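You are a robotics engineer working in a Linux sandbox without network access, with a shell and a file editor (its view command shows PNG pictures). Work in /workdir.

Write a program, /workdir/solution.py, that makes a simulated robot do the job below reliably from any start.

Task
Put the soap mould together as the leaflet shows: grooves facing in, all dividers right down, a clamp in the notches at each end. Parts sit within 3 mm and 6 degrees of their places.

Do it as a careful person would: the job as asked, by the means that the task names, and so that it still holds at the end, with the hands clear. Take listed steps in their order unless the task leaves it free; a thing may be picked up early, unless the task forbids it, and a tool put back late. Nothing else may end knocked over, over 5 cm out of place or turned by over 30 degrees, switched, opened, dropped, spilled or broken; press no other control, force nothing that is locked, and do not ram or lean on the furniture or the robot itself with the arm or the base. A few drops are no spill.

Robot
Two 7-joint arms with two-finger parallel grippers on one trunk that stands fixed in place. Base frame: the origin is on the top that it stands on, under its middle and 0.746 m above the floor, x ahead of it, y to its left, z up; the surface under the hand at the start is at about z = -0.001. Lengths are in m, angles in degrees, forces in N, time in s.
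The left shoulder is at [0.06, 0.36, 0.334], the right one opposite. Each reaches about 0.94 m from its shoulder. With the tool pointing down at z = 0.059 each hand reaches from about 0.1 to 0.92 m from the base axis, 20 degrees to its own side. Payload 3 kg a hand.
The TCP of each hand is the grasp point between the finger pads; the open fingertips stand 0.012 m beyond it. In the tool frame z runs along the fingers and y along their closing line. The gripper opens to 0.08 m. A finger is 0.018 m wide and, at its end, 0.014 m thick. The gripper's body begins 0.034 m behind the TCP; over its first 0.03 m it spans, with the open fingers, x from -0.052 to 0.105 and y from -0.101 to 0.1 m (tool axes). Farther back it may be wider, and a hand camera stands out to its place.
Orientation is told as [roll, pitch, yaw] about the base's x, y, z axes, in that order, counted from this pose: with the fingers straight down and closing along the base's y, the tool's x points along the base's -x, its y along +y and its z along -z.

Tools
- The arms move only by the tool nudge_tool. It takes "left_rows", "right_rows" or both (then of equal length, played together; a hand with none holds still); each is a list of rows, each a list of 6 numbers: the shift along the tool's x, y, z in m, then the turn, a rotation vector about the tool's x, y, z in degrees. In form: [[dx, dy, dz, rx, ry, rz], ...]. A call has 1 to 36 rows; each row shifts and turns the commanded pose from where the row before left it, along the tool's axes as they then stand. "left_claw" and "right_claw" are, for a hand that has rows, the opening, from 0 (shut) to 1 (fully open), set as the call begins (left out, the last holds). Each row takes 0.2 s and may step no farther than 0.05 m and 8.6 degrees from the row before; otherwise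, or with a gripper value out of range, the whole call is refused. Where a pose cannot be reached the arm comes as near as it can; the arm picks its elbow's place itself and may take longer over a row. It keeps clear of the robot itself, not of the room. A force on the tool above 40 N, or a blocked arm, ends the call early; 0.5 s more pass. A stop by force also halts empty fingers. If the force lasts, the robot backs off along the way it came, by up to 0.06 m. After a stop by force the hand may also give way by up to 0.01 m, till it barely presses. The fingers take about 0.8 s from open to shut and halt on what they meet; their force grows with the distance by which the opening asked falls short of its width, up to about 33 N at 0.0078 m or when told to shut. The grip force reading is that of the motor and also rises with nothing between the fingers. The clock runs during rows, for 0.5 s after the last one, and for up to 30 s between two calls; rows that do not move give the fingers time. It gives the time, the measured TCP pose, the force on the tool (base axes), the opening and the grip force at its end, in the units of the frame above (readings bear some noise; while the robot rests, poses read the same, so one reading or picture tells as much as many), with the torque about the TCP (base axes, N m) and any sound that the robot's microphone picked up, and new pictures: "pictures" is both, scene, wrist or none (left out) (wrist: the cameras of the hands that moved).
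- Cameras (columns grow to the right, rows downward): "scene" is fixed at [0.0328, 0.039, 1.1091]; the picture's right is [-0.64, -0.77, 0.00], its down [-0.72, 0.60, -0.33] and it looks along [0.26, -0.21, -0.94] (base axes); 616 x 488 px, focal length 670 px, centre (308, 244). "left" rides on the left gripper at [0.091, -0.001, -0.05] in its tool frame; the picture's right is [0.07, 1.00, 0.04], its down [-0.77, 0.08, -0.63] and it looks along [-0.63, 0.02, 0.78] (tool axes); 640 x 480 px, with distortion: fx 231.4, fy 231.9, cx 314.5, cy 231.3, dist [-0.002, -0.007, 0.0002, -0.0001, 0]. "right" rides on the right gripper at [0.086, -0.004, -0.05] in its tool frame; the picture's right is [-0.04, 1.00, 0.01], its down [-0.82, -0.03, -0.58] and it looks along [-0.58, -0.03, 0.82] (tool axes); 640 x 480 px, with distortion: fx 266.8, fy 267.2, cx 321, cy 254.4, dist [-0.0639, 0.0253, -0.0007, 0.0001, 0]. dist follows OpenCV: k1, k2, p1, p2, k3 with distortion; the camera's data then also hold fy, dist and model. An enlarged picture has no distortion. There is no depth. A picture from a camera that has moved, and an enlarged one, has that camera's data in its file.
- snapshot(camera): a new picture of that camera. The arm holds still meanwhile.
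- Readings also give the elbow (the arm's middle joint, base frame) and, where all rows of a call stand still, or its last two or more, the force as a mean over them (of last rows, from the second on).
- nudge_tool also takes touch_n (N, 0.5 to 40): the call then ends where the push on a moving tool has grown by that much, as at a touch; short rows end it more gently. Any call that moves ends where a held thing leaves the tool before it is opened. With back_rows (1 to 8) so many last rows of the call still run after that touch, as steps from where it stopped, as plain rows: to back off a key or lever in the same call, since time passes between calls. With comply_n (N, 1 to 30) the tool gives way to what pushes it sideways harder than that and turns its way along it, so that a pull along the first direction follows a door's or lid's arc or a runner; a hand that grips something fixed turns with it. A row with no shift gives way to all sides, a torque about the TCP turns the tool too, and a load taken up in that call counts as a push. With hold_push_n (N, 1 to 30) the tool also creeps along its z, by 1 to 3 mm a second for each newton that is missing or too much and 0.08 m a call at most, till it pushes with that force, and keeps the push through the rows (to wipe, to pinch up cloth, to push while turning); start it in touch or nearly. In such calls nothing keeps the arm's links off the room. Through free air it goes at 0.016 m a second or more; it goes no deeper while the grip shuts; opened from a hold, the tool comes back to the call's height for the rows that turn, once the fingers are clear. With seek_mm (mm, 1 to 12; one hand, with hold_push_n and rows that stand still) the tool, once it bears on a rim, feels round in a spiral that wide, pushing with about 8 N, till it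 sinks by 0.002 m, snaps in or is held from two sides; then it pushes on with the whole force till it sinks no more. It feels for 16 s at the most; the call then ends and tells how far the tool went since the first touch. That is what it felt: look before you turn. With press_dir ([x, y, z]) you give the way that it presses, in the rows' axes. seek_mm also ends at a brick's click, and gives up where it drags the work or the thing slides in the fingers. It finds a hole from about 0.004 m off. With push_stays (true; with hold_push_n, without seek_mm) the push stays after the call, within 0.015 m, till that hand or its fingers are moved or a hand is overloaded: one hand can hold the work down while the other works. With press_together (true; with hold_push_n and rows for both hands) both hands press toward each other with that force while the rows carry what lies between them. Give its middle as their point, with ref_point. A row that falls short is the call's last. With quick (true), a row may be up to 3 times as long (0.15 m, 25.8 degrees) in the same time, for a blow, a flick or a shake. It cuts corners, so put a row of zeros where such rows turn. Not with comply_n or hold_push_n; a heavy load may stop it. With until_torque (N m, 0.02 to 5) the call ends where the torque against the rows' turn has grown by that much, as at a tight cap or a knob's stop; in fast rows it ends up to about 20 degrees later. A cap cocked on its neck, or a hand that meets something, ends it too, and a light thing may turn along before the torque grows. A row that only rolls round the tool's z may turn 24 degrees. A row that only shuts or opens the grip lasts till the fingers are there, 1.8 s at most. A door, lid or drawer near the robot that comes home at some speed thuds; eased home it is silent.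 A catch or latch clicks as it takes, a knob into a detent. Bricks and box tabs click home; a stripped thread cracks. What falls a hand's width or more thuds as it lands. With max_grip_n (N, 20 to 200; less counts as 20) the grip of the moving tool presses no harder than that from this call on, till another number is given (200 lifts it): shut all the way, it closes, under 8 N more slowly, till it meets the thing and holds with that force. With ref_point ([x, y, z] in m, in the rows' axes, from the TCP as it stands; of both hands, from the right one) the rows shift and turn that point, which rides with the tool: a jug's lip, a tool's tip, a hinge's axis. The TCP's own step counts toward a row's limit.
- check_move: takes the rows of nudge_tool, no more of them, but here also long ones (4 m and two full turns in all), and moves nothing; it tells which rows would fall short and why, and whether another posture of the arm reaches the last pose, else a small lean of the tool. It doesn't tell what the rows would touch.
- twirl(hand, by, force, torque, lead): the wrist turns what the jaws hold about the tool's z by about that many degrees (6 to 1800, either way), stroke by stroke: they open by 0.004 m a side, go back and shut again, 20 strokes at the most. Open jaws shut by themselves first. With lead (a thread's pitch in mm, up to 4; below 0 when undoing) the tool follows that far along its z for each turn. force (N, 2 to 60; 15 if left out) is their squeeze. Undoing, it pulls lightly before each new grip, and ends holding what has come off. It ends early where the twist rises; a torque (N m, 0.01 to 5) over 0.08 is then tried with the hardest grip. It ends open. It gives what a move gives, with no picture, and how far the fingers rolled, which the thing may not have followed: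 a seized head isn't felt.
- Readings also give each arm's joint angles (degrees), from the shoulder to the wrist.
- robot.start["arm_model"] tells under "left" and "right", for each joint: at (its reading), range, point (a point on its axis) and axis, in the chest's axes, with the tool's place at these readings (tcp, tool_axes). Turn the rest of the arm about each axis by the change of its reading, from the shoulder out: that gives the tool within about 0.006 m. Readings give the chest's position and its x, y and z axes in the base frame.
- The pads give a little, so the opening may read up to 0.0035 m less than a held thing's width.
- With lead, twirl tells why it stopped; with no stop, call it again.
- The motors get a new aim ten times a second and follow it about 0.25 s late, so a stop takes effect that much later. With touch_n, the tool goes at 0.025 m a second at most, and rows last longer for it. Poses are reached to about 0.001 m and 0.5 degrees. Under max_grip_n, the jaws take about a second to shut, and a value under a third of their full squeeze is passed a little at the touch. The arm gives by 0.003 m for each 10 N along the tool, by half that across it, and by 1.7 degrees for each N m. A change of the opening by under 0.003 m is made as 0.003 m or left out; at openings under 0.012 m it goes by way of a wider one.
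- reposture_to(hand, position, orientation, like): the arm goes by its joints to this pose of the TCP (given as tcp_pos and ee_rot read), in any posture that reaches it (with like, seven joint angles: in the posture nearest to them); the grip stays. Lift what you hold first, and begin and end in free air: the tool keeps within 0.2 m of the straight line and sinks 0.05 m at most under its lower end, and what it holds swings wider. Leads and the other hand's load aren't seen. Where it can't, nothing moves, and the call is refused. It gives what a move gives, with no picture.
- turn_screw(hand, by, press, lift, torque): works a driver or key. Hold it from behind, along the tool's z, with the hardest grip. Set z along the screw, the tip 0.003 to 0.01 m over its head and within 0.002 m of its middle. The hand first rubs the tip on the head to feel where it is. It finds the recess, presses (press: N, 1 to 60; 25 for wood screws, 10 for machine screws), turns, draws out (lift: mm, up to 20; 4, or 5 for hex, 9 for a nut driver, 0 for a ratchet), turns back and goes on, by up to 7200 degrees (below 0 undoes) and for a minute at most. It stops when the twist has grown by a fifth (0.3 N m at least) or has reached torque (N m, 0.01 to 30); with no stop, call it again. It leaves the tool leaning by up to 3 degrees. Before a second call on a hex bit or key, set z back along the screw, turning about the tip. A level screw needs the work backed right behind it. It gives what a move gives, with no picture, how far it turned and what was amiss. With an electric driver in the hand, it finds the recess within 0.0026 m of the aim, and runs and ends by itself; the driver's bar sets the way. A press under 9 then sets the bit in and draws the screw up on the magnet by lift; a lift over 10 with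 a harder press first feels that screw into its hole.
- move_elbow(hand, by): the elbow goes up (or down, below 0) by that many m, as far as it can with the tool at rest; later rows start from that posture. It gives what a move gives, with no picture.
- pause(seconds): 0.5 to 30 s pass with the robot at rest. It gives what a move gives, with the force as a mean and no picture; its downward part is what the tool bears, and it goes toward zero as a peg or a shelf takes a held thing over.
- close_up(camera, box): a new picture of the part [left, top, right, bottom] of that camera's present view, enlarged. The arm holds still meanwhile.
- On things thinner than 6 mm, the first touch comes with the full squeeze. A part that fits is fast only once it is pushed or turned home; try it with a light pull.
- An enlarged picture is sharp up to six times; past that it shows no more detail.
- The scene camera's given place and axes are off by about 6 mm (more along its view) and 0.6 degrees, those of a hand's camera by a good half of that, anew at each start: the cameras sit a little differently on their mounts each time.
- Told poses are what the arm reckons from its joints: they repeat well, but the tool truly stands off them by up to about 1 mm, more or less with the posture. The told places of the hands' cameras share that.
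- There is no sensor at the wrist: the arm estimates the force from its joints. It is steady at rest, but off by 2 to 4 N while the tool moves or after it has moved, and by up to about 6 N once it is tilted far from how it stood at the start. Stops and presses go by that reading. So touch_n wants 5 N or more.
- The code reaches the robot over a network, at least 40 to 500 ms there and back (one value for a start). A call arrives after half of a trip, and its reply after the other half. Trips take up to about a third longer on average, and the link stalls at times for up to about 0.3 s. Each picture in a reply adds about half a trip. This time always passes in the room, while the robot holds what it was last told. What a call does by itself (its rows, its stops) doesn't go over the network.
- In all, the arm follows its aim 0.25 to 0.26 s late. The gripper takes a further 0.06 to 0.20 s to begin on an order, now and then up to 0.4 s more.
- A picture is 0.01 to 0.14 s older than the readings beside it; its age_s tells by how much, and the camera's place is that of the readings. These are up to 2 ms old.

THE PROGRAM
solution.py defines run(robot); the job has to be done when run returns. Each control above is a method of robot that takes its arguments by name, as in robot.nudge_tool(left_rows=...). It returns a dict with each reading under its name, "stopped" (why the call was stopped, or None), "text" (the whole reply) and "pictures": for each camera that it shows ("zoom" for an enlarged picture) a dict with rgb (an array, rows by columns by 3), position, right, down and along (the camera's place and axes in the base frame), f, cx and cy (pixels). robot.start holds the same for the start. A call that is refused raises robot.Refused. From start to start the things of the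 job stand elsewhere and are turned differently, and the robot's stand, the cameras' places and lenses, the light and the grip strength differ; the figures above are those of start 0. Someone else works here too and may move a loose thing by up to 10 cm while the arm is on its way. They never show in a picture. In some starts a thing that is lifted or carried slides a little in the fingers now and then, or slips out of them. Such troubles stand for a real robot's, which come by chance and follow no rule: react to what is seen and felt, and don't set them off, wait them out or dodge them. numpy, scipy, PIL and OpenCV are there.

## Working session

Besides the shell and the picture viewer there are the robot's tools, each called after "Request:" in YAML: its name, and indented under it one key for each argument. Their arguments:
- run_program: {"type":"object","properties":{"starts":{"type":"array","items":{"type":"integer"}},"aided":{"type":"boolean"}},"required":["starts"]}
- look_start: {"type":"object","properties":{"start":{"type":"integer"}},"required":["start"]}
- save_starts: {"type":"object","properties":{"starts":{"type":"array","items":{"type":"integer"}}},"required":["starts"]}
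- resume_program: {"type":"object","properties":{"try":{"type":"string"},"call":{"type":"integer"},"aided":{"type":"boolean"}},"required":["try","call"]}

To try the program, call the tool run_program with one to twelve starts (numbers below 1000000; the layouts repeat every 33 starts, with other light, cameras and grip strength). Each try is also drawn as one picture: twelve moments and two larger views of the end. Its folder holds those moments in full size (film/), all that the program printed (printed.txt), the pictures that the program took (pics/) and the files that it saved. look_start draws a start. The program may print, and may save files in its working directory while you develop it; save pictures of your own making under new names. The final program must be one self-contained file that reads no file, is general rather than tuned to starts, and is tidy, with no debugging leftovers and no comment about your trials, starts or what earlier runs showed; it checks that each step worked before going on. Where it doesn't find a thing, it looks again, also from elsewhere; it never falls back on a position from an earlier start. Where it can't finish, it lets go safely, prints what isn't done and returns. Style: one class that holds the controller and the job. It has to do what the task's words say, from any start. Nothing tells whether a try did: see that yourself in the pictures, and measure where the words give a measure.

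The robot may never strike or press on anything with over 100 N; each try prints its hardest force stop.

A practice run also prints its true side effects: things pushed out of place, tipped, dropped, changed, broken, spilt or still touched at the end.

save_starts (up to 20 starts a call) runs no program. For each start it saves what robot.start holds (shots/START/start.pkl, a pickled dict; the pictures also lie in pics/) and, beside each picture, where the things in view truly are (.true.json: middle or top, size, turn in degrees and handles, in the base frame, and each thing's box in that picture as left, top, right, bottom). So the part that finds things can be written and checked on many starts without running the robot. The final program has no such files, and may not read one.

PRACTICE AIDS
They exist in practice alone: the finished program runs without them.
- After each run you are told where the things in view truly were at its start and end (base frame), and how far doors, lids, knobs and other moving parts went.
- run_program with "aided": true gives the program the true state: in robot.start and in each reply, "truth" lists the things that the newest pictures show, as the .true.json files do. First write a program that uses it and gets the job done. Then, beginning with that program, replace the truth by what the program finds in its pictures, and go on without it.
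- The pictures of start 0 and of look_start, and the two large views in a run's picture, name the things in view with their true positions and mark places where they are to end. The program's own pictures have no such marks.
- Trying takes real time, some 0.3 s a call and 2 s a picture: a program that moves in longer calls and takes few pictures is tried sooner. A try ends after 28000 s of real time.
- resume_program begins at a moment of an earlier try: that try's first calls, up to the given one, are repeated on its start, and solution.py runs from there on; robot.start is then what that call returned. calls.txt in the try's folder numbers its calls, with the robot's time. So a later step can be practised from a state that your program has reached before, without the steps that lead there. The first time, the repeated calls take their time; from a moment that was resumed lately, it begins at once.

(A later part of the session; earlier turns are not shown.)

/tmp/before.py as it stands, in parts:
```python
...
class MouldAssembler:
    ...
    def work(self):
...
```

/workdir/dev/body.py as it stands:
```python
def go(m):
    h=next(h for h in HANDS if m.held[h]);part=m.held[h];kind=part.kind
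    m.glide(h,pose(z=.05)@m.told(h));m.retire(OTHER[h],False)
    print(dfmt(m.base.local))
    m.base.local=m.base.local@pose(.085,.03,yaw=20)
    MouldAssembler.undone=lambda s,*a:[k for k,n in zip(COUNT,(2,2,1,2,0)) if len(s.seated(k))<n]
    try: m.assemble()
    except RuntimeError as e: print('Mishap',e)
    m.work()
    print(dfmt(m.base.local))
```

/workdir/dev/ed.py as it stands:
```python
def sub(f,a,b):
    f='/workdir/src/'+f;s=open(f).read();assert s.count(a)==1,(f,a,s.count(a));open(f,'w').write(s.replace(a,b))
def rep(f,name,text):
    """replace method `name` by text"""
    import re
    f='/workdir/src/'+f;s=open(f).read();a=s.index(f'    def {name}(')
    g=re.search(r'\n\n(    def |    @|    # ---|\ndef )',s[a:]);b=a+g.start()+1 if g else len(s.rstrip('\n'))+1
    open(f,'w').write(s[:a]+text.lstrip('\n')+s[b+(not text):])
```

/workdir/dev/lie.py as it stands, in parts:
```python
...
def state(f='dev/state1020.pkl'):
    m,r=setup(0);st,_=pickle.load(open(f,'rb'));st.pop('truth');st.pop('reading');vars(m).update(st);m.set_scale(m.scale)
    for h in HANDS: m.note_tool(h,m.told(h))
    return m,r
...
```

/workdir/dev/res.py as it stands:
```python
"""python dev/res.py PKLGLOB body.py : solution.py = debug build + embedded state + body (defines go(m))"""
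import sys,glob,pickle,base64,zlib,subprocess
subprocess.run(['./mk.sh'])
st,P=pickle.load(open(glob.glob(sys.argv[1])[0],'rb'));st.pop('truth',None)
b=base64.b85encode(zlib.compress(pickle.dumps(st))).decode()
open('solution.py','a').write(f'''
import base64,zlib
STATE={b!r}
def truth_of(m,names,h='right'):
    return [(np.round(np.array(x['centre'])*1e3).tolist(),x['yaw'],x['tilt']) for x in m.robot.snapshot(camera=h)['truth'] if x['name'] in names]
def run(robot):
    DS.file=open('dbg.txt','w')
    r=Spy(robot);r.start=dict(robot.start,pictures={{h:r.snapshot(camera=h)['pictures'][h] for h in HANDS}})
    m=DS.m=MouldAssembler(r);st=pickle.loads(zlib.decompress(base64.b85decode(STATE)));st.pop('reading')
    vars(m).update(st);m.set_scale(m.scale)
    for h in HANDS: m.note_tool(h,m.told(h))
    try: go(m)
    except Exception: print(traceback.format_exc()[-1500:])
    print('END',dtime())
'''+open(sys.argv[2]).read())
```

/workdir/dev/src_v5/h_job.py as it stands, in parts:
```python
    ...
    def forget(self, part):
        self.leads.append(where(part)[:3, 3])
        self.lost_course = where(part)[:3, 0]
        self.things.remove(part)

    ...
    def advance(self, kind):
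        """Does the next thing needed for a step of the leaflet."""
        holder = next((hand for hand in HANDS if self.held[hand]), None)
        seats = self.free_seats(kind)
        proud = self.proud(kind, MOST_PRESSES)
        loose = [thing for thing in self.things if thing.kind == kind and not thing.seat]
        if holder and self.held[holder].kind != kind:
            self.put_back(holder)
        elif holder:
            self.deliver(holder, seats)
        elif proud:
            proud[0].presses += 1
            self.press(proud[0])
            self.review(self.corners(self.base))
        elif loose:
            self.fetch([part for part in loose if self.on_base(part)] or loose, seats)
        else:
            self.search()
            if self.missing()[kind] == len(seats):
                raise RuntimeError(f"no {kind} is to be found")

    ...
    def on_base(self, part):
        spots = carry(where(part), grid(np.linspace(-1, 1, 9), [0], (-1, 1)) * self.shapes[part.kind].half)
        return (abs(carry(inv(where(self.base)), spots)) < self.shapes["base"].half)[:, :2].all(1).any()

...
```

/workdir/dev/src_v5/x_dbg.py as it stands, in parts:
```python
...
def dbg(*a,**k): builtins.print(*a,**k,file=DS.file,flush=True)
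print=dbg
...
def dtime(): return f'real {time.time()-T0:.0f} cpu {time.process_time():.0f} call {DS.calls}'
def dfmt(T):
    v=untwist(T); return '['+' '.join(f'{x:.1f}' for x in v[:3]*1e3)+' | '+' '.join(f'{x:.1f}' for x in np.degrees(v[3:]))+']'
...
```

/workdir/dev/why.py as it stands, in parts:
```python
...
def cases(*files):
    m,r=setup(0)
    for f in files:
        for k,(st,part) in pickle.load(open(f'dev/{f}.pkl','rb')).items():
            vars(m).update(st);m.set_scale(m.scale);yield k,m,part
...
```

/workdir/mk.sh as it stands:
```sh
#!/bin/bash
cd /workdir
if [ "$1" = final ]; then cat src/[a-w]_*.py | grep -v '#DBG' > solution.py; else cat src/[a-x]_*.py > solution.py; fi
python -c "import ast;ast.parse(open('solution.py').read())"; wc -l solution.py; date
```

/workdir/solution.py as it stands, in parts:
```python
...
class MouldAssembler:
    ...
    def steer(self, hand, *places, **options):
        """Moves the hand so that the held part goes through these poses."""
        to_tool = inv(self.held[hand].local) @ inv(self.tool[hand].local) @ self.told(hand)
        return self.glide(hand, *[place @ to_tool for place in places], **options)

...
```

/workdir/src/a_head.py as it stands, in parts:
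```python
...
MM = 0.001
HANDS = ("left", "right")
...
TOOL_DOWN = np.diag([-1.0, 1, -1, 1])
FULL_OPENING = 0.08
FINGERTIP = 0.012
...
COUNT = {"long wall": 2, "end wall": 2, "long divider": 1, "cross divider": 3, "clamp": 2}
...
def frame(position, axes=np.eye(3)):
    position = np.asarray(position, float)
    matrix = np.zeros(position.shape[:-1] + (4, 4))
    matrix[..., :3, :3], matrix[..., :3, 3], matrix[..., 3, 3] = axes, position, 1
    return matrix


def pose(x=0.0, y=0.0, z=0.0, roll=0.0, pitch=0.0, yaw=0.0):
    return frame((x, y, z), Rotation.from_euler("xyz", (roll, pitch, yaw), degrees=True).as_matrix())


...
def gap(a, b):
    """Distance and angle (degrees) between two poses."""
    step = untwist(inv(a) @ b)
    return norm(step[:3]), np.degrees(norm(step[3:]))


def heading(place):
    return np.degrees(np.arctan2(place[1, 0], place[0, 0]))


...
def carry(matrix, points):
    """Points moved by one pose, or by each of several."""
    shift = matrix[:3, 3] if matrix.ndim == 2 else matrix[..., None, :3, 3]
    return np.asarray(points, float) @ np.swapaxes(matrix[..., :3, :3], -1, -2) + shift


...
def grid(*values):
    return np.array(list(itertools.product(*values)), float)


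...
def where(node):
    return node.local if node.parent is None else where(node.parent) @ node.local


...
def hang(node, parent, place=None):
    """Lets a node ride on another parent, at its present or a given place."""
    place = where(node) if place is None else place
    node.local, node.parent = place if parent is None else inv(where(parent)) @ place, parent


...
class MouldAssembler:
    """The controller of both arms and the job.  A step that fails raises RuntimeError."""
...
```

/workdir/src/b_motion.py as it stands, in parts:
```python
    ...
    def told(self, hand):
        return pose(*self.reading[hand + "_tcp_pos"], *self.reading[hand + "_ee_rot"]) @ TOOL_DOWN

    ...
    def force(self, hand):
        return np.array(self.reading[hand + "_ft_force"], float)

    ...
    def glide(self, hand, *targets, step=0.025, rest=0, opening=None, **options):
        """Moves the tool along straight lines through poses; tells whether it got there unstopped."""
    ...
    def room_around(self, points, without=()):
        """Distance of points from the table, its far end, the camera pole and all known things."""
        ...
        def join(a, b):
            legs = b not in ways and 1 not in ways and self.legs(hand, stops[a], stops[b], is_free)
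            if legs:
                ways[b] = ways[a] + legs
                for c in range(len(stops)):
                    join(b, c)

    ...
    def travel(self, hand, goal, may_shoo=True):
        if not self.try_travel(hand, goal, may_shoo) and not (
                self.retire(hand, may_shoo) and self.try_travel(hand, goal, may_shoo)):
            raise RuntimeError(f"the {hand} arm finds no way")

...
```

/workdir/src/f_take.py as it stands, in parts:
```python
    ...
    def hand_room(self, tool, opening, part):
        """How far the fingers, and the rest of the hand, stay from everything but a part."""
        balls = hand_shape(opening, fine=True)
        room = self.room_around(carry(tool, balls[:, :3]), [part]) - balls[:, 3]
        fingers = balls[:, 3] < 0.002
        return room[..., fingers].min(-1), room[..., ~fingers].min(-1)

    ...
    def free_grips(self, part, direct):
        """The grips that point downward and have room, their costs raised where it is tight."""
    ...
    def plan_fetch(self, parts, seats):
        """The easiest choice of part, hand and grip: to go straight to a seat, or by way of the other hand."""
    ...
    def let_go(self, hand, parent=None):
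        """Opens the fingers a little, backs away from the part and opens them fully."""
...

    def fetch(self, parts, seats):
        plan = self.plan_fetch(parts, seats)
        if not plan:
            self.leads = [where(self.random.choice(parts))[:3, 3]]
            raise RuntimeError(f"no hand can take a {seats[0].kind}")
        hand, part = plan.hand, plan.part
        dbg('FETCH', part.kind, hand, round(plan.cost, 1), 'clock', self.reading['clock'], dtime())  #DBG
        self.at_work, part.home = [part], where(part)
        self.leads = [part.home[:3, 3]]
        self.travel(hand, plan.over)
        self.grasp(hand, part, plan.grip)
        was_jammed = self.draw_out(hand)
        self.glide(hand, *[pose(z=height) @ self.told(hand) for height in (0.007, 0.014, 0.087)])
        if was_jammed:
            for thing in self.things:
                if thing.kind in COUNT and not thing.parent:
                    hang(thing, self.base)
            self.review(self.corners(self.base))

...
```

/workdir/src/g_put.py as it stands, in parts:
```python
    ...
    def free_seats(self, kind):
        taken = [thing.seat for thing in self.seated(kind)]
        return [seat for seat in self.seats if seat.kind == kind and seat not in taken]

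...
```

```bash
cat /tmp/bash_jobs.1000/986160319809/stdout /tmp/bash_jobs.1000/986160319809/stderr; cd /workdir; sed -n 24,47p src/b_motion.py; sed -n '/def try_travel/,$p' src/b_motion.py; sed -n '/def press/,$p' src/g_put.py
```

```text
16 of 240 [18, 31, 34, 42, 66, 82, 87, 98, 114, 115, 122, 139, 146, 184, 191, 234]
5 of 5 [324, 337, 374, 417, 450]

real	9m57.958s
user	9m57.518s
sys	0m0.104s
    def glide(self, hand, *targets, step=0.025, rest=0, opening=None, **options):
        """Moves the tool along straight lines through poses; tells whether it got there unstopped."""
        rows, here = [], self.told(hand)
        for target in targets:
            distance, angle = gap(here, target)
            count = int(max(1, np.ceil(distance / step), np.ceil(angle / min(7, 500 * step))))
            whole = untwist(inv(here) @ target)
            for i in range(count):
                row = untwist(inv(twist(whole * i / count)) @ twist(whole * (i + 1) / count))
                rows.append(np.r_[row[:3], np.degrees(row[3:])].tolist())
            here = target
        rows += [[0.0] * 6] * rest
        if opening is not None:
            options[hand + "_claw"] = float(np.clip(opening / FULL_OPENING, 0, 1))
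        for first in range(0, len(rows), 36):
            self.reading = self.robot.nudge_tool(**{hand + "_rows": rows[first:first + 36]}, **options)
            if self.reading["stopped"]:
                break
        self.note_tool(hand, self.told(hand))
        self.check_load(hand)
        distance, angle = gap(self.told(hand), here)
        DS.miss = inv(here) @ self.told(hand)  #DBG
        return not self.reading["stopped"] and distance < 0.005 and angle < 3

    def try_travel(self, hand, goal, may_shoo=True):
        """Takes the arm to a posture through free air; the other arm gives way if it must and may."""
        if abs(self.joints(hand) - goal).max() < 2:
            return True
        if self.clearance(hand, goal)[0, 1] > (0.05 if may_shoo else 0):
            for detour in (False, True):
                way = self.route(hand, goal, detour)
                if way and self.follow(hand, way):
                    return True
        if not may_shoo:
            return False
        if not self.retire(OTHER[hand], False) and self.retire(hand, False):
            self.retire(OTHER[hand], False)
        return self.try_travel(hand, goal, False)

    def retire(self, hand, may_shoo=True):
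        return self.try_travel(hand, self.resting(hand), may_shoo)

    def travel(self, hand, goal, may_shoo=True):
        if not self.try_travel(hand, goal, may_shoo) and not (
                self.retire(hand, may_shoo) and self.try_travel(hand, goal, may_shoo)):
            raise RuntimeError(f"the {hand} arm finds no way")

    def rise(self, hand, height):
        """Takes the tool straight up, to a height over the table if it is lower."""
        lack = self.table + height - self.told(hand)[2, 3]
        if lack > 0.002:
            self.glide(hand, pose(z=lack) @ self.told(hand), step=0.01)

    def check_load(self, hand):
        part = self.held[hand]
        if part and (self.opening(hand) < 0.4 * part.width or "left the tool" in (self.reading["stopped"] or "")):
            self.held[hand] = None
            self.forget(part)
            raise RuntimeError(f"the {part.kind} has slipped out of the fingers")

    def press(self, part):
        """Pushes a part that stands high in its seat right down with shut fingers."""
        half, options = self.shapes[part.kind].half, []
        spot = where(self.base) @ part.way @ pose(0.45 * half[0] * np.sign(part.high[1] - part.high[0]), 0, half[2])
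        for hand, yaw, tilt in itertools.product(HANDS, range(0, 360, 45), (0, -20, 20)):
            tool = spot @ pose(yaw=yaw, pitch=tilt) @ pose(z=FINGERTIP) @ TOOL_DOWN
            reach = self.hand_room(tool, 0, part)[1] > 0.008 and self.reach(hand, tool, 0.08)
            if reach:
                options.append((reach.cost + abs(tilt) / 4, hand, tool, reach))
        if not options:
            raise RuntimeError(f"no hand can press the {part.kind} down")
        _, hand, tool, reach = min(options, key=lambda option: option[0])
        dbg('PRESS', part.kind, hand, part.high.round(4), dtime())  #DBG
        self.travel(hand, reach.high)
        self.glide(hand, pose(z=part.high.max() + 0.008) @ tool, opening=0, rest=3)
        self.glide(hand, pose(z=-0.003) @ tool, step=0.002, touch_n=5 + 5 * part.presses)
        self.glide(hand, pose(z=0.08) @ tool)
        self.glide(hand, rest=1, opening=FULL_OPENING)
```

View /workdir/dev/left_rack.png

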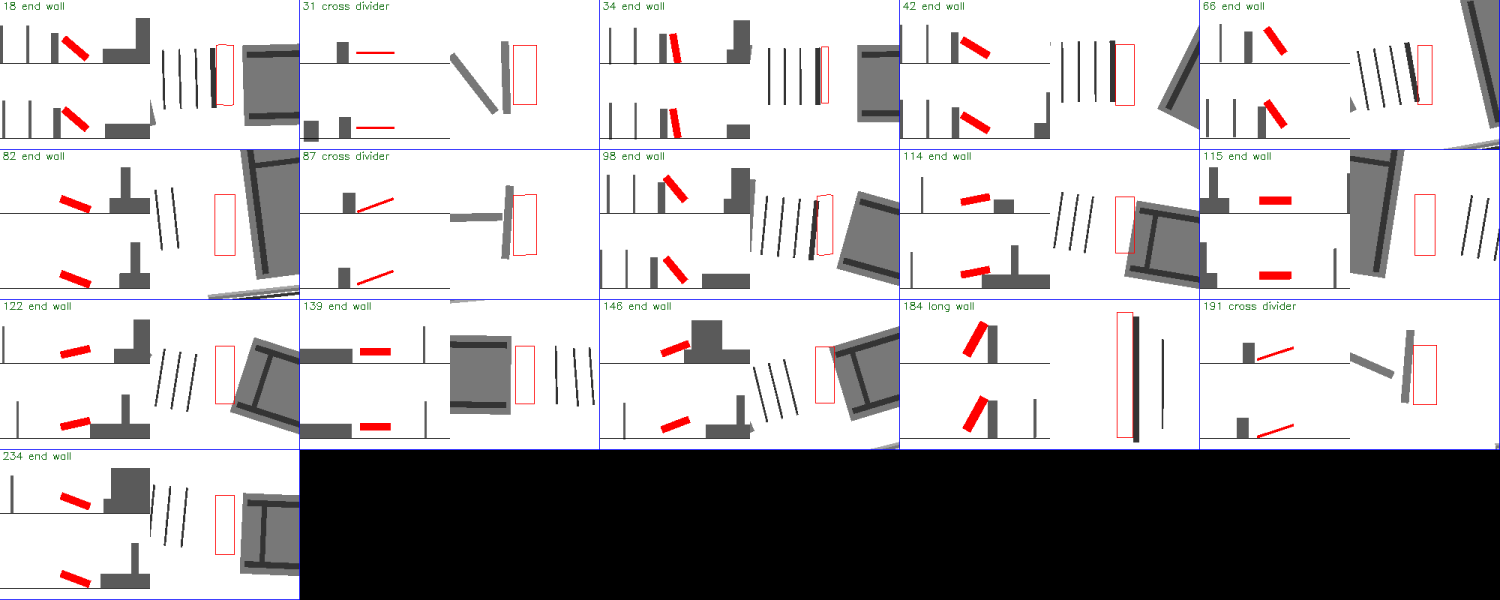

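```bash
cd /workdir && python - <<'E'
exec(open('dev/ed.py').read())
rep('g_put.py','press','''
    def press(self, part):
        """Pushes a part that stands high in its seat right down with shut fingers."""
        half = self.shapes[part.kind].half
        spot = where(self.base) @ part.way @ pose(0.45 * half[0] * np.sign(part.high[1] - part.high[0]), 0, half[2])
        poke = min(self.pokes(part, [spot], 45), key=lambda poke: poke.cost, default=None)
        if not poke:
            raise RuntimeError(f"no hand can press the {part.kind} down")
        hand, tool = poke.hand, poke.tools[0]
        dbg('PRESS', part.kind, hand, part.high.round(4), dtime())  #DBG
        self.travel(hand, poke.over)
        self.glide(hand, pose(z=part.high.max() + 0.008) @ tool, opening=0, rest=3)
        self.glide(hand, pose(z=-0.003) @ tool, step=0.002, touch_n=5 + 5 * part.presses)
        self.glide(hand, pose(z=0.08) @ tool)
        self.glide(hand, rest=1, opening=FULL_OPENING)
''')
sub('f_take.py','''    def fetch(self, parts, seats):
        plan = self.plan_fetch(parts, seats)
        if not plan:
            self.leads = [where(self.random.choice(parts))[:3, 3]]
            raise RuntimeError(f"no hand can take a {seats[0].kind}")
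''','''    def pokes(self, part, spots, yaw_step):
        """Ways for shut fingers to come down on the first of some spots, and to go on through the others."""
        for hand, yaw, tilt in itertools.product(HANDS, range(0, 360, yaw_step), (0, -20, 20)):
            tools = np.array(spots) @ pose(yaw=yaw, pitch=tilt) @ pose(z=FINGERTIP) @ TOOL_DOWN
            fingers, rest = self.hand_room(tools, 0, part)
            reach = rest.min() > 0.008 and self.reach(hand, tools[0], 0.08)
            if reach:
                yield Record(cost=reach.cost + abs(tilt) / 4, hand=hand, tools=tools, over=reach.high,
                             room=fingers.min())

    def plan_shove(self, part, seats):
        """A way to push a part along its length to where it can be gripped, if there is one."""
        place, half = where(part), self.shapes[part.kind].half
        for distance, end in itertools.product((0.035, 0.055), self.random.permutation([-1, 1])):
            rear = pose(*carry(place, half * (-end, 0, 0)), yaw=heading(place * end))
            shifts = frame(np.arange(0, distance, MM)[:, None] * rear[:3, 0])
            front = carry(shifts @ place, half * grid([end], [0], (-0.8, 0, 0.8)))
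            hang(part, None, shifts[-1] @ place)
            frees = self.room_around(front, [part]).min() > 0 and self.plan_fetch([part], seats)
            hang(part, None, place)
            for aside in (0, -0.007, 0.007) if frees else ():
                spots = [rear @ pose(x, aside, -0.004) for x in np.linspace(-0.027, distance - 0.012, 4)]
                options = [poke for poke in self.pokes(part, spots, 90) if poke.room > -0.001]
                if options:
                    return min(options, key=lambda poke: poke.cost - min(poke.room, 0.004) / MM)
        return None

    def shove(self, part, seats):
        """Pushes a hemmed-in part so that one end comes free; it has to be found again afterwards."""
        poke = self.plan_shove(part, seats)
        dbg('SHOVE', part.kind, poke and (poke.hand, round(poke.cost, 1), dfmt(poke.tools[0] @ TOOL_DOWN), dfmt(inv(poke.tools[0]) @ poke.tools[-1])), dtime())  #DBG
        if poke:
            hand, stroke = poke.hand, inv(poke.tools[0]) @ poke.tools[-1]
            self.travel(hand, poke.over)
            self.glide(hand, rest=1, opening=0)
            self.glide(hand, poke.tools[0], step=0.003, touch_n=6)
            if gap(self.told(hand), poke.tools[0])[0] < 0.005:
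                self.glide(hand, self.told(hand) @ stroke, step=0.003, touch_n=6)
            dbg('  short', dfmt(inv(poke.tools[-1]) @ self.told(hand)), self.force(hand))  #DBG
            self.forget(part)

    def fetch(self, parts, seats):
        plan = self.plan_fetch(parts, seats)
        if not plan:
            part = max(parts, key=lambda part: abs(where(part)[2, 1]) - 0.3 * part.failures)
            self.at_work, self.leads = [part], [where(part)[:3, 3]]
            if part.failures:
                self.shove(part, seats)
            raise RuntimeError(f"no hand could take the {part.kind} as it lay")
''')
sub('h_job.py',"if self.on_base(part)] or loose","if self.on_base(part) and part.failures < 4] or loose")
E
cat > dev/sh.py <<'E'
_k=__name__;__name__='x'
exec(open('dev/seq.py').read());__name__=_k
def show(k,m,part):
    t=time.time();p=m.plan_shove(part,m.free_seats(part.kind))
    print(k,part.kind,p and (p.hand,round(float(p.cost),1),round(p.room*1e3),dfmt(inv(p.tools[0])@p.tools[-1])),round(time.time()-t,1),flush=True)
m,r=state();show(1020,m,[t for t in m.things if t.kind=='end wall' and not t.seat][0])
for k,m,part in cases('left_rack','left_over'): show(k,m,part)
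E
export OPENBLAS_NUM_THREADS=1; python dev/sh.py
```

```text
1020 end wall ('left', 5.3, 21, '[-0.0 -50.0 -0.0 | 0.0 0.0 0.0]') 0.6
18 end wall None 6.4
31 cross divider ('left', 0.0, 12, '[-50.0 -0.0 0.0 | 0.0 0.0 -0.0]') 0.7
34 end wall ('right', 0.0, 2, '[0.0 50.0 0.0 | 0.0 0.0 0.0]') 0.9
42 end wall None 4.3
66 end wall ('left', 7.4, 9, '[-50.0 -0.0 0.0 | 0.0 0.0 -0.0]') 0.6
82 end wall None 2.2
87 cross divider ('left', 7.6, 16, '[-0.0 -50.0 0.0 | 0.0 0.0 -0.0]') 1.8
98 end wall ('left', 10.8, 5, '[0.0 -50.0 -0.0 | 0.0 -0.0 0.0]') 2.0
114 end wall ('left', 5.1, -1, '[0.0 -50.0 -0.0 | -0.0 0.0 -0.0]') 1.3
115 end wall None 1.1
122 end wall ('left', 0.0, 2, '[0.0 70.0 0.0 | 0.0 0.0 0.0]') 2.4
139 end wall ('left', 2.8, 22, '[-0.0 -70.0 0.0 | 0.0 0.0 0.0]') 2.4
146 end wall ('right', 0.0, 23, '[0.0 50.0 0.0 | 0.0 0.0 0.0]') 1.0
184 long wall ('right', 0.0, 8, '[0.0 -70.0 0.0 | 0.0 0.0 -0.0]') 4.1
191 cross divider ('right', 7.5, 15, '[0.0 -50.0 0.0 | 0.0 0.0 -0.0]') 1.1
234 end wall None 3.4
324 long divider None 0.9
337 long wall None 0.6
374 cross divider ('right', 0.0, 20, '[0.0 50.0 0.0 | 0.0 0.0 0.0]') 0.9
417 long wall None 2.5
450 end wall None 3.4
```

```bash
cd /workdir && cat > /tmp/ext.py <<'E'
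_k=__name__;__name__='x'
exec(open('dev/seq.py').read());__name__=_k
def show(k,m,part):
    level=-np.degrees(np.arctan2(*where(part)[2,1:3]));side=min((90,-90),key=lambda s:abs((level-s+180)%360-180));lean=(level-side+180)%360-180
    ok=[]
    for d in(-20,-14,-7,0,7,14,20):
      for name,s in(('part',side+d),('level',level+d)):
        if abs(s-side+180)%360-180>45: continue
        for bite in(.04,.006):
            if bite<.01 and (name,d)!=('part',0): continue
            m.grip_styles=lambda *a:[(0,s,bite,0)]
            n=len(list(m.free_grips(part,False)))
            if n: ok.append(f'{name}{d:+d}{"s"*(bite<.01)}:{n}')
    del m.grip_styles
    print(k,part.kind,'lean',round(lean),*ok,flush=True)
m,r=state();show(1020,m,[t for t in m.things if t.kind=='end wall' and not t.seat][0])
for k,m,part in cases('left_rack','left_over'): show(k,m,part)
E
export OPENBLAS_NUM_THREADS=1; python /tmp/ext.py
```

```text
1020 end wall lean 0 part+0s:2
18 end wall lean 40
31 cross divider lean 0
34 end wall lean 80
42 end wall lean 31
66 end wall lean 55 part+14:1 part+20:2
82 end wall lean 21
87 cross divider lean -20
98 end wall lean 50
114 end wall lean -11 part-7:2 part+0s:2
115 end wall lean 0
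122 end wall lean -13 part+0:2 part+0s:2 level+7:2 level+14:2
139 end wall lean 0
146 end wall lean -21
184 long wall lean -61
191 cross divider lean -18
234 end wall lean 21
324 long divider lean 0
337 long wall lean 0
374 cross divider lean 0 part+7:44 level+7:44
417 long wall lean -62
450 end wall lean -28
```

```bash
cd /workdir && cat > /tmp/ext2.py <<'E'
_k=__name__;__name__='x'
exec(open('dev/seq.py').read());__name__=_k
def show(k,m,part):
    place,half=where(part),m.shapes[part.kind].half;seats=m.free_seats(part.kind);print(k,part.kind,place[:3,3].round(3))
    for distance,end in itertools.product((.035,.055,.075),(-1,1)):
        rear = pose(*carry(place, half * (-end, 0, 0)), yaw=heading(place * end))
        shifts = frame(np.arange(0, distance, MM)[:, None] * rear[:3, 0])
        front = carry(shifts @ place, half * grid([end], [0], (-0.8, 0, 0.8)))
        hang(part, None, shifts[-1] @ place);g=len(list(m.free_grips(part,False)));p=m.plan_fetch([part],seats);hang(part,None,place)
        spots = [rear @ pose(x, 0, -0.004) for x in np.linspace(-0.027, distance - 0.012, 4)]
        P=list(m.pokes(part,spots,90))
        print('   ',distance,rear[:2,0].round(1),'front',round(m.room_around(front,[part]).min()*1e3),'grips',g,'plan',bool(p),'pokes',len(P),max([round(p.room*1e3) for p in P],default=None))
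for k,m,part in cases('left_rack','left_over'):
    if k in(18,42,82,115,234,337,450): show(k,m,part)
E
export OPENBLAS_NUM_THREADS=1; python /tmp/ext2.py
```

```text
18 end wall [ 0.23 -0.25  0.03]
    0.035 [-1.  0.] front 12 grips 43 plan False pokes 6 11
    0.035 [ 1. -0.] front 7 grips 10 plan True pokes 0 None
    0.055 [-1.  0.] front 12 grips 86 plan False pokes 6 11
    0.055 [ 1. -0.] front 7 grips 30 plan True pokes 0 None
    0.075 [-1.  0.] front 12 grips 128 plan False pokes 6 11
    0.075 [ 1. -0.] front 7 grips 47 plan True pokes 0 None
42 end wall [ 0.26 -0.3   0.02]
    0.035 [-1.   0.2] front 9 grips 20 plan False pokes 0 None
    0.035 [ 1.  -0.2] front 12 grips 26 plan True pokes 0 None
    0.055 [-1.   0.2] front 9 grips 64 plan False pokes 0 None
    0.055 [ 1.  -0.2] front 12 grips 45 plan True pokes 0 None
    0.075 [-1.   0.2] front 9 grips 110 plan False pokes 0 None
    0.075 [ 1.  -0.2] front 12 grips 60 plan True pokes 0 None
82 end wall [ 0.34 -0.17  0.02]
    0.035 [-1. -0.] front 17 grips 0 plan False pokes 0 None
    0.035 [1. 0.] front 17 grips 0 plan False pokes 2 16
    0.055 [-1. -0.] front 17 grips 0 plan False pokes 0 None
    0.055 [1. 0.] front 17 grips 0 plan False pokes 2 16
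    0.075 [-1. -0.] front 17 grips 0 plan False pokes 0 None
    0.075 [1. 0.] front 3 grips 0 plan False pokes 2 16
115 end wall [ 0.3  -0.19  0.02]
    0.035 [1.  0.3] front 28 grips 0 plan False pokes 3 24
    0.035 [-1.  -0.3] front 28 grips 0 plan False pokes 4 21
    0.055 [1.  0.3] front 28 grips 0 plan False pokes 2 21
    0.055 [-1.  -0.3] front 28 grips 10 plan False pokes 4 21
    0.075 [1.  0.3] front 28 grips 0 plan False pokes 2 21
    0.075 [-1.  -0.3] front 28 grips 28 plan True pokes 4 21
234 end wall [ 0.3  -0.01  0.02]
    0.035 [-1.   0.1] front 22 grips 8 plan True pokes 0 None
    0.035 [ 1.  -0.1] front 16 grips 0 plan False pokes 4 24
    0.055 [-1.   0.1] front 22 grips 13 plan True pokes 0 None
    0.055 [ 1.  -0.1] front 16 grips 0 plan False pokes 4 24
    0.075 [-1.   0.1] front 22 grips 22 plan True pokes 0 None
    0.075 [ 1.  -0.1] front 16 grips 3 plan False pokes 4 24
337 long wall [ 0.3  -0.04  0.03]
    0.035 [ 0. -1.] front -5 grips 0 plan False pokes 8 2
    0.035 [-0.  1.] front 6 grips 0 plan False pokes 8 -6
    0.055 [ 0. -1.] front -5 grips 9 plan True pokes 8 2
    0.055 [-0.  1.] front 6 grips 0 plan False pokes 8 -6
    0.075 [ 0. -1.] front -5 grips 9 plan True pokes 8 2
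    0.075 [-0.  1.] front 6 grips 10 plan True pokes 8 -6
450 end wall [0.35 0.27 0.01]
    0.035 [ 1.  -0.1] front 7 grips 13 plan True pokes 0 None
    0.035 [-1.   0.1] front 6 grips 0 plan False pokes 0 None
    0.055 [ 1.  -0.1] front 7 grips 24 plan True pokes 0 None
    0.055 [-1.   0.1] front 6 grips 0 plan False pokes 0 None
    0.075 [ 1.  -0.1] front -2 grips 26 plan True pokes 0 None
    0.075 [-1.   0.1] front 6 grips 19 plan False pokes 0 None
```

```bash
cd /workdir && python - <<'E'
exec(open('dev/ed.py').read())
sub('f_take.py','''    def pokes(self, part, spots, yaw_step):
        """Ways for shut fingers to come down on the first of some spots, and to go on through the others."""
        for hand, yaw, tilt in itertools.product(HANDS, range(0, 360, yaw_step), (0, -20, 20)):
            tools = np.array(spots) @ pose(yaw=yaw, pitch=tilt) @ pose(z=FINGERTIP) @ TOOL_DOWN
''','''    def pokes(self, part, spots, yaw_step, rolls=(0,)):
        """Ways for shut fingers to come down on the first of some spots, and to go on through the others."""
        for hand, roll, tilt, yaw in itertools.product(HANDS, rolls, (0, -20, 20), range(0, 360, yaw_step)):
            tools = np.array(spots) @ pose(roll=roll, pitch=tilt, yaw=yaw) @ pose(z=FINGERTIP) @ TOOL_DOWN
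''')
sub('f_take.py','''                yield Record(cost=reach.cost + abs(tilt) / 4, hand=hand, tools=tools, over=reach.high,
''','''                yield Record(cost=reach.cost + (abs(roll) + abs(tilt)) / 4, hand=hand, tools=tools, over=reach.high,
''')
sub('f_take.py','self.pokes(part, spots, 90)','self.pokes(part, spots, 90, (0, -15, 15))')
sub('f_take.py','(0.035, 0.055)','(0.035, 0.055, 0.075)')
E
export OPENBLAS_NUM_THREADS=1; python dev/sh.py; cat > /tmp/ext3.py <<'E'
_k=__name__;__name__='x'
exec(open('dev/seq.py').read());__name__=_k
for k,m,part in cases('left_rack','left_over'):
    if k not in(18,42,234,450): continue
    place,half=where(part),m.shapes[part.kind].half
    for end in(-1,1):
        rear = pose(*carry(place, half * (-end, 0, 0)), yaw=heading(place * end))
        spots = [rear @ pose(x, 0, -0.004) for x in np.linspace(-0.027, .023, 4)];o=[]
        for tilt,yaw in itertools.product((0,-20,20),(0,90,180,270)):
            tools = np.array(spots) @ pose(pitch=tilt, yaw=yaw) @ pose(z=FINGERTIP) @ TOOL_DOWN
            o.append(f'{tilt}/{yaw}:{m.hand_room(tools,0,part)[1].min()*1e3:.0f}'+''.join(h[0] for h in HANDS if m.reach(h,tools[0],.08)))
        print(k,spots[0][:3,3].round(2),*o)
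E
python /tmp/ext3.py
```

```text
1020 end wall ('left', 5.3, 21, '[-0.0 -50.0 -0.0 | 0.0 0.0 0.0]') 0.7
18 end wall None 9.8
31 cross divider ('left', 0.0, 12, '[-50.0 -0.0 0.0 | 0.0 0.0 -0.0]') 1.0
34 end wall ('right', 0.0, 2, '[0.0 50.0 0.0 | 0.0 0.0 0.0]') 1.1
42 end wall None 8.0
66 end wall ('left', 7.4, 9, '[-50.0 -0.0 0.0 | 0.0 0.0 -0.0]') 0.7
82 end wall None 3.7
87 cross divider ('left', 7.6, 16, '[-0.0 -50.0 0.0 | 0.0 0.0 -0.0]') 2.3
98 end wall ('left', 10.0, 5, '[-0.0 -48.3 -12.9 | 0.0 0.0 0.0]') 2.4
114 end wall ('left', 5.1, -1, '[0.0 -50.0 -0.0 | -0.0 0.0 -0.0]') 1.6
115 end wall ('left', 5.1, 21, '[0.0 90.0 0.0 | -0.0 0.0 0.0]') 1.8
122 end wall ('left', 0.0, 2, '[0.0 70.0 0.0 | 0.0 0.0 0.0]') 3.0
139 end wall ('left', 9.3, 16, '[0.0 -67.6 -18.1 | 0.0 0.0 0.0]') 2.0
146 end wall ('right', 0.0, 23, '[0.0 50.0 0.0 | 0.0 0.0 0.0]') 1.3
184 long wall ('right', 0.0, 8, '[0.0 -70.0 0.0 | 0.0 0.0 -0.0]') 4.8
191 cross divider ('right', 7.3, 10, '[-50.0 -0.0 -0.0 | 0.0 -0.0 -0.0]') 1.6
234 end wall ('left', 9.9, 13, '[-0.0 -48.3 -12.9 | -0.0 0.0 -0.0]') 1.9
324 long divider None 2.1
337 long wall None 1.9
374 cross divider ('right', 5.4, 14, '[0.0 -48.3 -12.9 | 0.0 0.0 0.0]') 0.5
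417 long wall None 4.3
450 end wall ('right', 12.1, 6, '[-47.0 -4.4 -16.5 | 0.0 0.0 0.0]') 1.3
18 [ 0.33 -0.26  0.03] 0/0:6lr 0/90:8lr 0/180:6lr 0/270:18lr -20/0:-24 -20/90:-26 -20/180:2lr -20/270:-9lr 20/0:5lr 20/90:18lr 20/180:2lr 20/270:9lr
18 [ 0.15 -0.25  0.02] 0/0:-1 0/90:11 0/180:-1 0/270:1 -20/0:-1 -20/90:-10 -20/180:-5 -20/270:-25 20/0:-5 20/90:3 20/180:-1 20/270:15
42 [ 0.35 -0.32  0.02] 0/0:-7lr 0/90:1lr 0/180:1lr 0/270:1lr -20/0:-25 -20/90:-23lr -20/180:-4lr -20/270:-10r 20/0:-4lr 20/90:3r 20/180:-4lr 20/270:-1lr
42 [ 0.17 -0.29  0.02] 0/0:11 0/90:11 0/180:11 0/270:24 -20/0:6 -20/90:-11 -20/180:-1 -20/270:0 20/0:6 20/90:35 20/180:6 20/270:15
234 [ 0.39 -0.02  0.01] 0/0:-8lr 0/90:-6lr 0/180:-8lr 0/270:1lr -20/0:-26 -20/90:-26 -20/180:-12lr -20/270:-11lr 20/0:-12lr 20/90:-2lr 20/180:-12lr 20/270:-5lr
234 [ 0.21 -0.    0.02] 0/0:-3lr 0/90:10lr 0/180:-3lr 0/270:-2lr -20/0:-5lr -20/90:-21lr -20/180:-8lr -20/270:-25lr 20/0:-8lr 20/90:2lr 20/180:-5lr 20/270:27lr
450 [0.26 0.27 0.01] 0/0:-7r 0/90:-5r 0/180:-7r 0/270:8 -20/0:-11 -20/90:-28 -20/180:-1lr -20/270:-0l 20/0:-1lr 20/90:-0l 20/180:-11 20/270:-11lr
450 [0.45 0.26 0.01] 0/0:-25lr 0/90:-28 0/180:-7lr 0/270:-28 -20/0:-21 -20/90:-30 -20/180:-11lr -20/270:-29 20/0:-11lr 20/90:-29 20/180:-17lr 20/270:-30
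```

```bash
cd /workdir && tail -2 runs/044_start1020/calls.txt; cat > /tmp/go.py <<'E'
def go(m):
    u=MouldAssembler.undone;K=list(COUNT);MouldAssembler.undone=lambda *a:[k for k in u(*a) if K.index(k)<=1]
    m.work()
E
python dev/res.py dev/state1020.pkl /tmp/go.py
```

```text
350 647.8 s close_up
351 648.8 s snapshot
1791 solution.py
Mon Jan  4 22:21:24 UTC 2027
```

Request:
resume_program:
  try: "044_start1020"
  call: 351
  aided: true

```text
start 1020: the program ran to its end; ended at 1248 s after 293 calls; force stops 0; side effects: none; picture: runs/045_start1020/film.png
truly, at the start (base frame, m): soap mould base middle [0.305, 0.041, 0.011], turned -83.0 degrees; long wall middle [0.287, 0.35, 0.026], turned 104.0 degrees; end wall middle [0.3, -0.124, 0.022], turned 6.0 degrees; mould clamp middle [0.322, -0.321, 0.015], turned 85.0 degrees; long wall middle [0.231, 0.341, 0.026], turned -84.0 degrees; end wall middle [0.304, -0.162, 0.022], turned -174.0 degrees; mould clamp middle [0.339, -0.419, 0.01], turned -168.0 degrees; long divider middle [0.327, 0.332, 0.026], turned -79.0 degrees; cross divider middle [0.307, -0.197, 0.026], turned 6.0 degrees; cross divider middle [0.311, -0.231, 0.026], turned 6.0 degrees; cross divider middle [0.314, -0.265, 0.026], turned 6.0 degrees; mould leaflet middle [0.54, 0.078, 0.124], turned -84.0 degrees; carboy pump middle [0.927, 0.083, 0.253], slid to -0.0 (shut 0.0, open 0.03); rechargeable lantern middle [0.928, -0.473, 0.22], turned -48.0 degrees
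truly, at the end (base frame, m): soap mould base middle [0.304, 0.046, 0.011], turned -83.0 degrees; long wall middle [0.24, 0.039, 0.037], turned -83.0 degrees; end wall middle [0.316, -0.045, 0.041], turned 7.0 degrees; mould clamp middle [0.321, -0.316, 0.015], turned 85.0 degrees; long wall middle [0.367, 0.054, 0.037], turned 97.0 degrees; end wall middle [0.292, 0.138, 0.041], turned -173.0 degrees; mould clamp middle [0.339, -0.416, 0.01], turned -168.0 degrees; long divider middle [0.326, 0.337, 0.026], turned -79.0 degrees; cross divider middle [0.306, -0.191, 0.026], turned 6.0 degrees; cross divider middle [0.31, -0.225, 0.026], turned 6.0 degrees; cross divider middle [0.314, -0.259, 0.026], turned 6.0 degrees
truly, parts that move: carboy pump slides from 0 (shut) to 30 (open) mm: -0 at the start, -0 to -0 on the way, -0 at the end; lantern button slides from 0 (shut) to 5 (open) mm: -0 at the start, -0 to -0 on the way, -0 at the end
```

```bash
cd /workdir && cut -c1-190 runs/045_start1020/dbg.txt | head -70
```

```text
update 1 6 base:71/581 long w:78/621 long w:79/546 cross :65/20 long d:70/27 cross :67/3 end wa:81/190 end wa:83/170
Mishap: no hand could take the end wall as it lay
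    real 168 cpu 2 call 17
update 2 6 base:58/443 long w:74/286 long w:78/264 cross :77/226 cross :78/262 cross :75/254 clamp:70/158 clamp:70/72 end wa:81/167 end wa:81/306
update 3 6 base:71/568 long w:79/624 long w:80/536 cross :60/10 long d:68/36 cross :81/2 end wa:83/190 end wa:82/147
SHOVE end wall ('left', np.float64(0.3), '[217.2 -127.9 24.9 | 0.0 0.0 86.9]', '[0.0 -50.0 0.0 | 0.0 0.0 -0.0]') real 217 cpu 4 call 48
  short [-0.1 26.3 1.1 | -0.0 -0.1 -0.0] [-1.7 -0.4 -1.7]
Mishap: no hand could take the end wall as it lay
    real 229 cpu 4 call 52
update 4 6 base:60/382 long w:72/273 long w:76/288 cross :70/262 cross :78/276 long d:61/8 cross :76/272 clamp:71/205 clamp:70/40 end wa:78/150
  choose end wall [-6, -14]
found end wall 0.38 0.38 266.5 err[0.2 12.9 -15.3 | -6.2 0.1 -0.0]
  choose end wall [124, 93]
found end wall 0.81 0.81 307.0 err[0.2 -0.2 -0.4 | 90.0 -0.1 -0.1]
update 5 6 base:70/552 long w:78/634 long w:78/556 cross :69/47 long d:70/13 cross :93/0 end wa:87/190 end wa:83/192
Mishap: no hand could take the end wall as it lay
    real 282 cpu 8 call 84
update 6 6 base:62/424 long w:72/343 long w:70/270 cross :75/230 cross :76/267 cross :74/262 clamp:70/172 clamp:67/42 end wa:79/164 end wa:79/307
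update 7 6 base:69/575 long w:79/622 long w:77/550 cross :68/28 long d:67/45 end wa:83/189 end wa:83/158
SHOVE end wall ('left', np.float64(0.4), '[227.3 -128.2 25.1 | 0.0 0.0 86.8]', '[-0.0 -50.0 0.0 | 0.0 0.0 0.0]') real 326 cpu 11 call 114
  short [0.2 36.5 1.1 | 0.1 0.2 -0.1] [-3.   0.9 -0.7]
Mishap: no hand could take the end wall as it lay
    real 337 cpu 11 call 118
update 8 6 base:64/422 long w:67/312 long w:77/284 cross :76/247 cross :80/272 long d:48/9 cross :77/278 clamp:72/170 clamp:72/48 end wa:83/154
  choose end wall [-6, -16]
found end wall 0.4 0.4 268.0 err[-0.9 -27.2 -14.9 | -7.4 0.2 -0.1]
  choose end wall [-9, -15]
found end wall 0.36 0.36 261.0 err[-0.1 13.1 -15.2 | -6.0 0.3 -0.0]
  choose end wall [118, 87]
found end wall 0.79 0.79 306.0 err[0.2 -0.2 -0.4 | 89.8 -0.1 -0.1]
update 9 6 base:69/546 long w:79/630 long w:78/543 cross :63/30 long d:69/30 cross :72/6 end wa:87/186 end wa:83/151
Mishap: no hand could take the end wall as it lay
    real 392 cpu 15 call 151
update 10 6 base:63/404 long w:73/345 long w:75/296 cross :74/255 cross :79/272 long d:75/7 cross :77/275 clamp:69/144 clamp:72/38 end wa:70/156 end wa:80/305
update 11 6 base:71/620 long w:78/623 long w:78/548 cross :66/36 long d:63/40 end wa:83/187 end wa:84/188
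SHOVE end wall ('left', np.float64(0.4), '[227.2 -128.6 24.9 | 0.0 0.0 86.9]', '[-0.0 -50.0 0.0 | 0.0 0.0 -0.0]') real 434 cpu 17 call 181
  short [0.6 0.6 -2.0 | 0.1 -0.1 0.2] [-1.6 -0.7 -0.3]
Mishap: no hand could take the end wall as it lay
    real 449 cpu 17 call 185
update 12 6 base:64/412 long w:75/345 long w:76/274 cross :73/240 cross :79/272 cross :77/240 clamp:72/164 clamp:71/28 end wa:85/168
  choose end wall [129, 99]
found end wall 0.81 0.81 311.0 err[-0.3 -0.6 -0.5 | 91.4 -7.7 7.2]
update 13 6 base:66/572 long w:78/634 long w:80/548 cross :51/4 cross :71/37 long d:68/30 cross :71/8 end wa:87/172 end wa:81/158
FETCH end wall left 25.0 clock 1110.6 real 498 cpu 20 call 217
grasp 14 left end wall 0.85 49.5 [-0.0 0.2 0.3 | -0.1 -0.1 0.0]
  grip [50.7 8.3 -0.0 | 10.7 122.0 122.0] 0 short [0.3 -0.1 2.7 | -0.1 -0.0 -0.1]
  width 0.0394 0.0399 27.0 [-2.2, 0.4, -0.4]
  pull -0.4 [-1.2  0.2 -3.1]
HANDOVER end wall left [[58.0, 10.0, -24.0, 128.0, 75.0, 83.0, -157.0], [-1.0, -19.0, 5.0, 139.0, 51.0, 101.0, 15.0]] real 516 cpu 22 call 224
!! REFUSED reposture_to it found no way there; nothing moved
    left [62.0, 18.0, 1.0, 129.0, -0.0, 32.0, 61.0] -> [58.0, 10.0, -24.0, 128.0, 75.0, 83.0, -157.0] other [-1.0, -36.0, -34.0, 146.0, -21.0, 66.0, -21.0] [ 0.358 -0.071  0.277] [124. 146. 
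grasp 15 right end wall 0.82 79.0 [0.2 -0.3 -0.6 | 0.2 -0.2 0.2]
  grip [-36.1 0.0 14.0 | 0.0 -10.0 0.0] 0 short [-0.4 -0.3 0.2 | -0.1 -0.3 -0.0]
  width 0.0094 0.0095 27.2 [1.7, -0.9, -0.2]
   m 16 70 76 76 89 79 inhand [0.2 -0.2 0.0 | -0.2 0.0 0.1] miss [-0.3 -0.8 -0.0 | -0.1 -0.0 -0.2] F [[0.0, 1.9, 2.4]] 
   m 17 65 71 74 88 76 inhand [0.0 0.1 -0.0 | 0.1 0.1 0.0] miss [0.0 0.4 0.4 | 0.1 0.0 0.1] F [[-1.0, 1.2, 1.0]] 
over 0 [[0.1, 0.4, -0.2], [0.1, 0.1, -0.2]] ([128.7, -0.5, 0.1], [-0.7, -0.1, 19.8])
   m 18 61 67 74 92 77 inhand [-0.1 -0.0 0.1 | 0.0 0.0 -0.0] miss [-0.4 0.3 0.0 | 0.0 -0.0 -0.1] F [[0.6, 1.0, 1.6]] 
IN   0 0 [[0.3, 0.1, -3.5], [0.3, -0.0, -3.7]] ([128.8, -0.5, 0.0], [-0.7, 0.2, 19.9])
   m 19 56 76 80 0 75 inhand [0.1 0.1 -0.1 | 0.1 -0.6 -0.1] miss [-0.4 -0.4 -0.9 | 0.1 0.1 0.1] F [[0.2, 1.6, 1.2]] 
DOWN 0.0 [[0.1, 0.0, 0.3], [0.1, -0.4, 1.3]]
   m 20 55 76 69 0 92 inhand [0.1 0.1 -0.1 | 0.1 0.2 0.1] miss [-0.3 -0.2 0.0 | -0.0 -0.2 -0.1] F [[0.5, 0.6, 0.3]] 
DOWN 0.0 [[0.3, -0.2, 0.1], [0.3, 0.2, 0.3]]
   m 21 56 76 75 0 87 inhand [0.2 0.1 -0.4 | 0.9 -0.1 0.0] miss [0.4 -0.2 0.4 | 0.0 -0.1 0.0] F [] 
SEAT True [[0.1, 0.0, -0.4], [0.1, 0.3, 0.0]]
update 22 6 base:66/598 long w:79/613 long w:81/522 cross :70/15 long d:71/39 cross :75/2 end wa:85/189 end wa:87/182
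base None; leaflet None; long wall [0.5 -0.7 -0.3 | -0.0 0.1 -0.0]; long wall [-0.5 0.1 0.1 | -0.5 -0.1 0.1]; cross divider None; cross divider None; long divider None; cross divider None; c
END real 691 cpu 29 call 293
```

```bash
cd /workdir && python - <<'E'
exec(open('dev/ed.py').read())
sub('f_take.py','pose(x, aside, -0.004)','pose(x, aside)')
E
cat > dev/topple.py <<'E'

MOST_MISHAPS=25
_fetch=MouldAssembler.fetch;DS.done=set();DS.save=False
def fetch(m,parts,seats):
    _fetch(m,parts,seats)
    h=next(h for h in HANDS if m.held[h]);part=m.held[h];kind=part.kind
    rng=np.random.default_rng(int(m.scale*1e7)+len(DS.done))
    if kind in DS.done or kind in('clamp','long divider') or (kind=='cross divider' and len(parts)>1+int(m.scale*1e4)%2): return
    DS.done.add(kind)
    others=[t for t in m.things if t is not part and t.kind in COUNT and not t.seat]
    near=min(others,key=lambda t:norm(where(t)[:3,3]-part.home[:3,3]));H=pose(*part.home[:3,3],yaw=heading(part.home))
    s=np.sign(carry(inv(H),where(near)[:3,3])[1]);dy=rng.uniform(0,.012)
    if kind=='end wall' and rng.random()<.35: s,dy=-s,-.012
    G=H@pose(rng.normal()*.005,s*dy,.016,roll=-s*17,yaw=rng.normal()*3)@inv(H)@part.home
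    m.steer(h,pose(z=.05)@G);m.steer(h,G,step=.004,touch_n=7);m.glide(h,m.told(h)@pose(z=-.0001),rest=1,opening=part.width+.012) if False else None
    m.let_go(h);m.forget(part)
    raise RuntimeError('TOPPLED '+kind)
MouldAssembler.fetch=fetch
E
./mk.sh && cat dev/topple.py >> solution.py
```

```text
1791 solution.py
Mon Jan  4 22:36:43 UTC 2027
```

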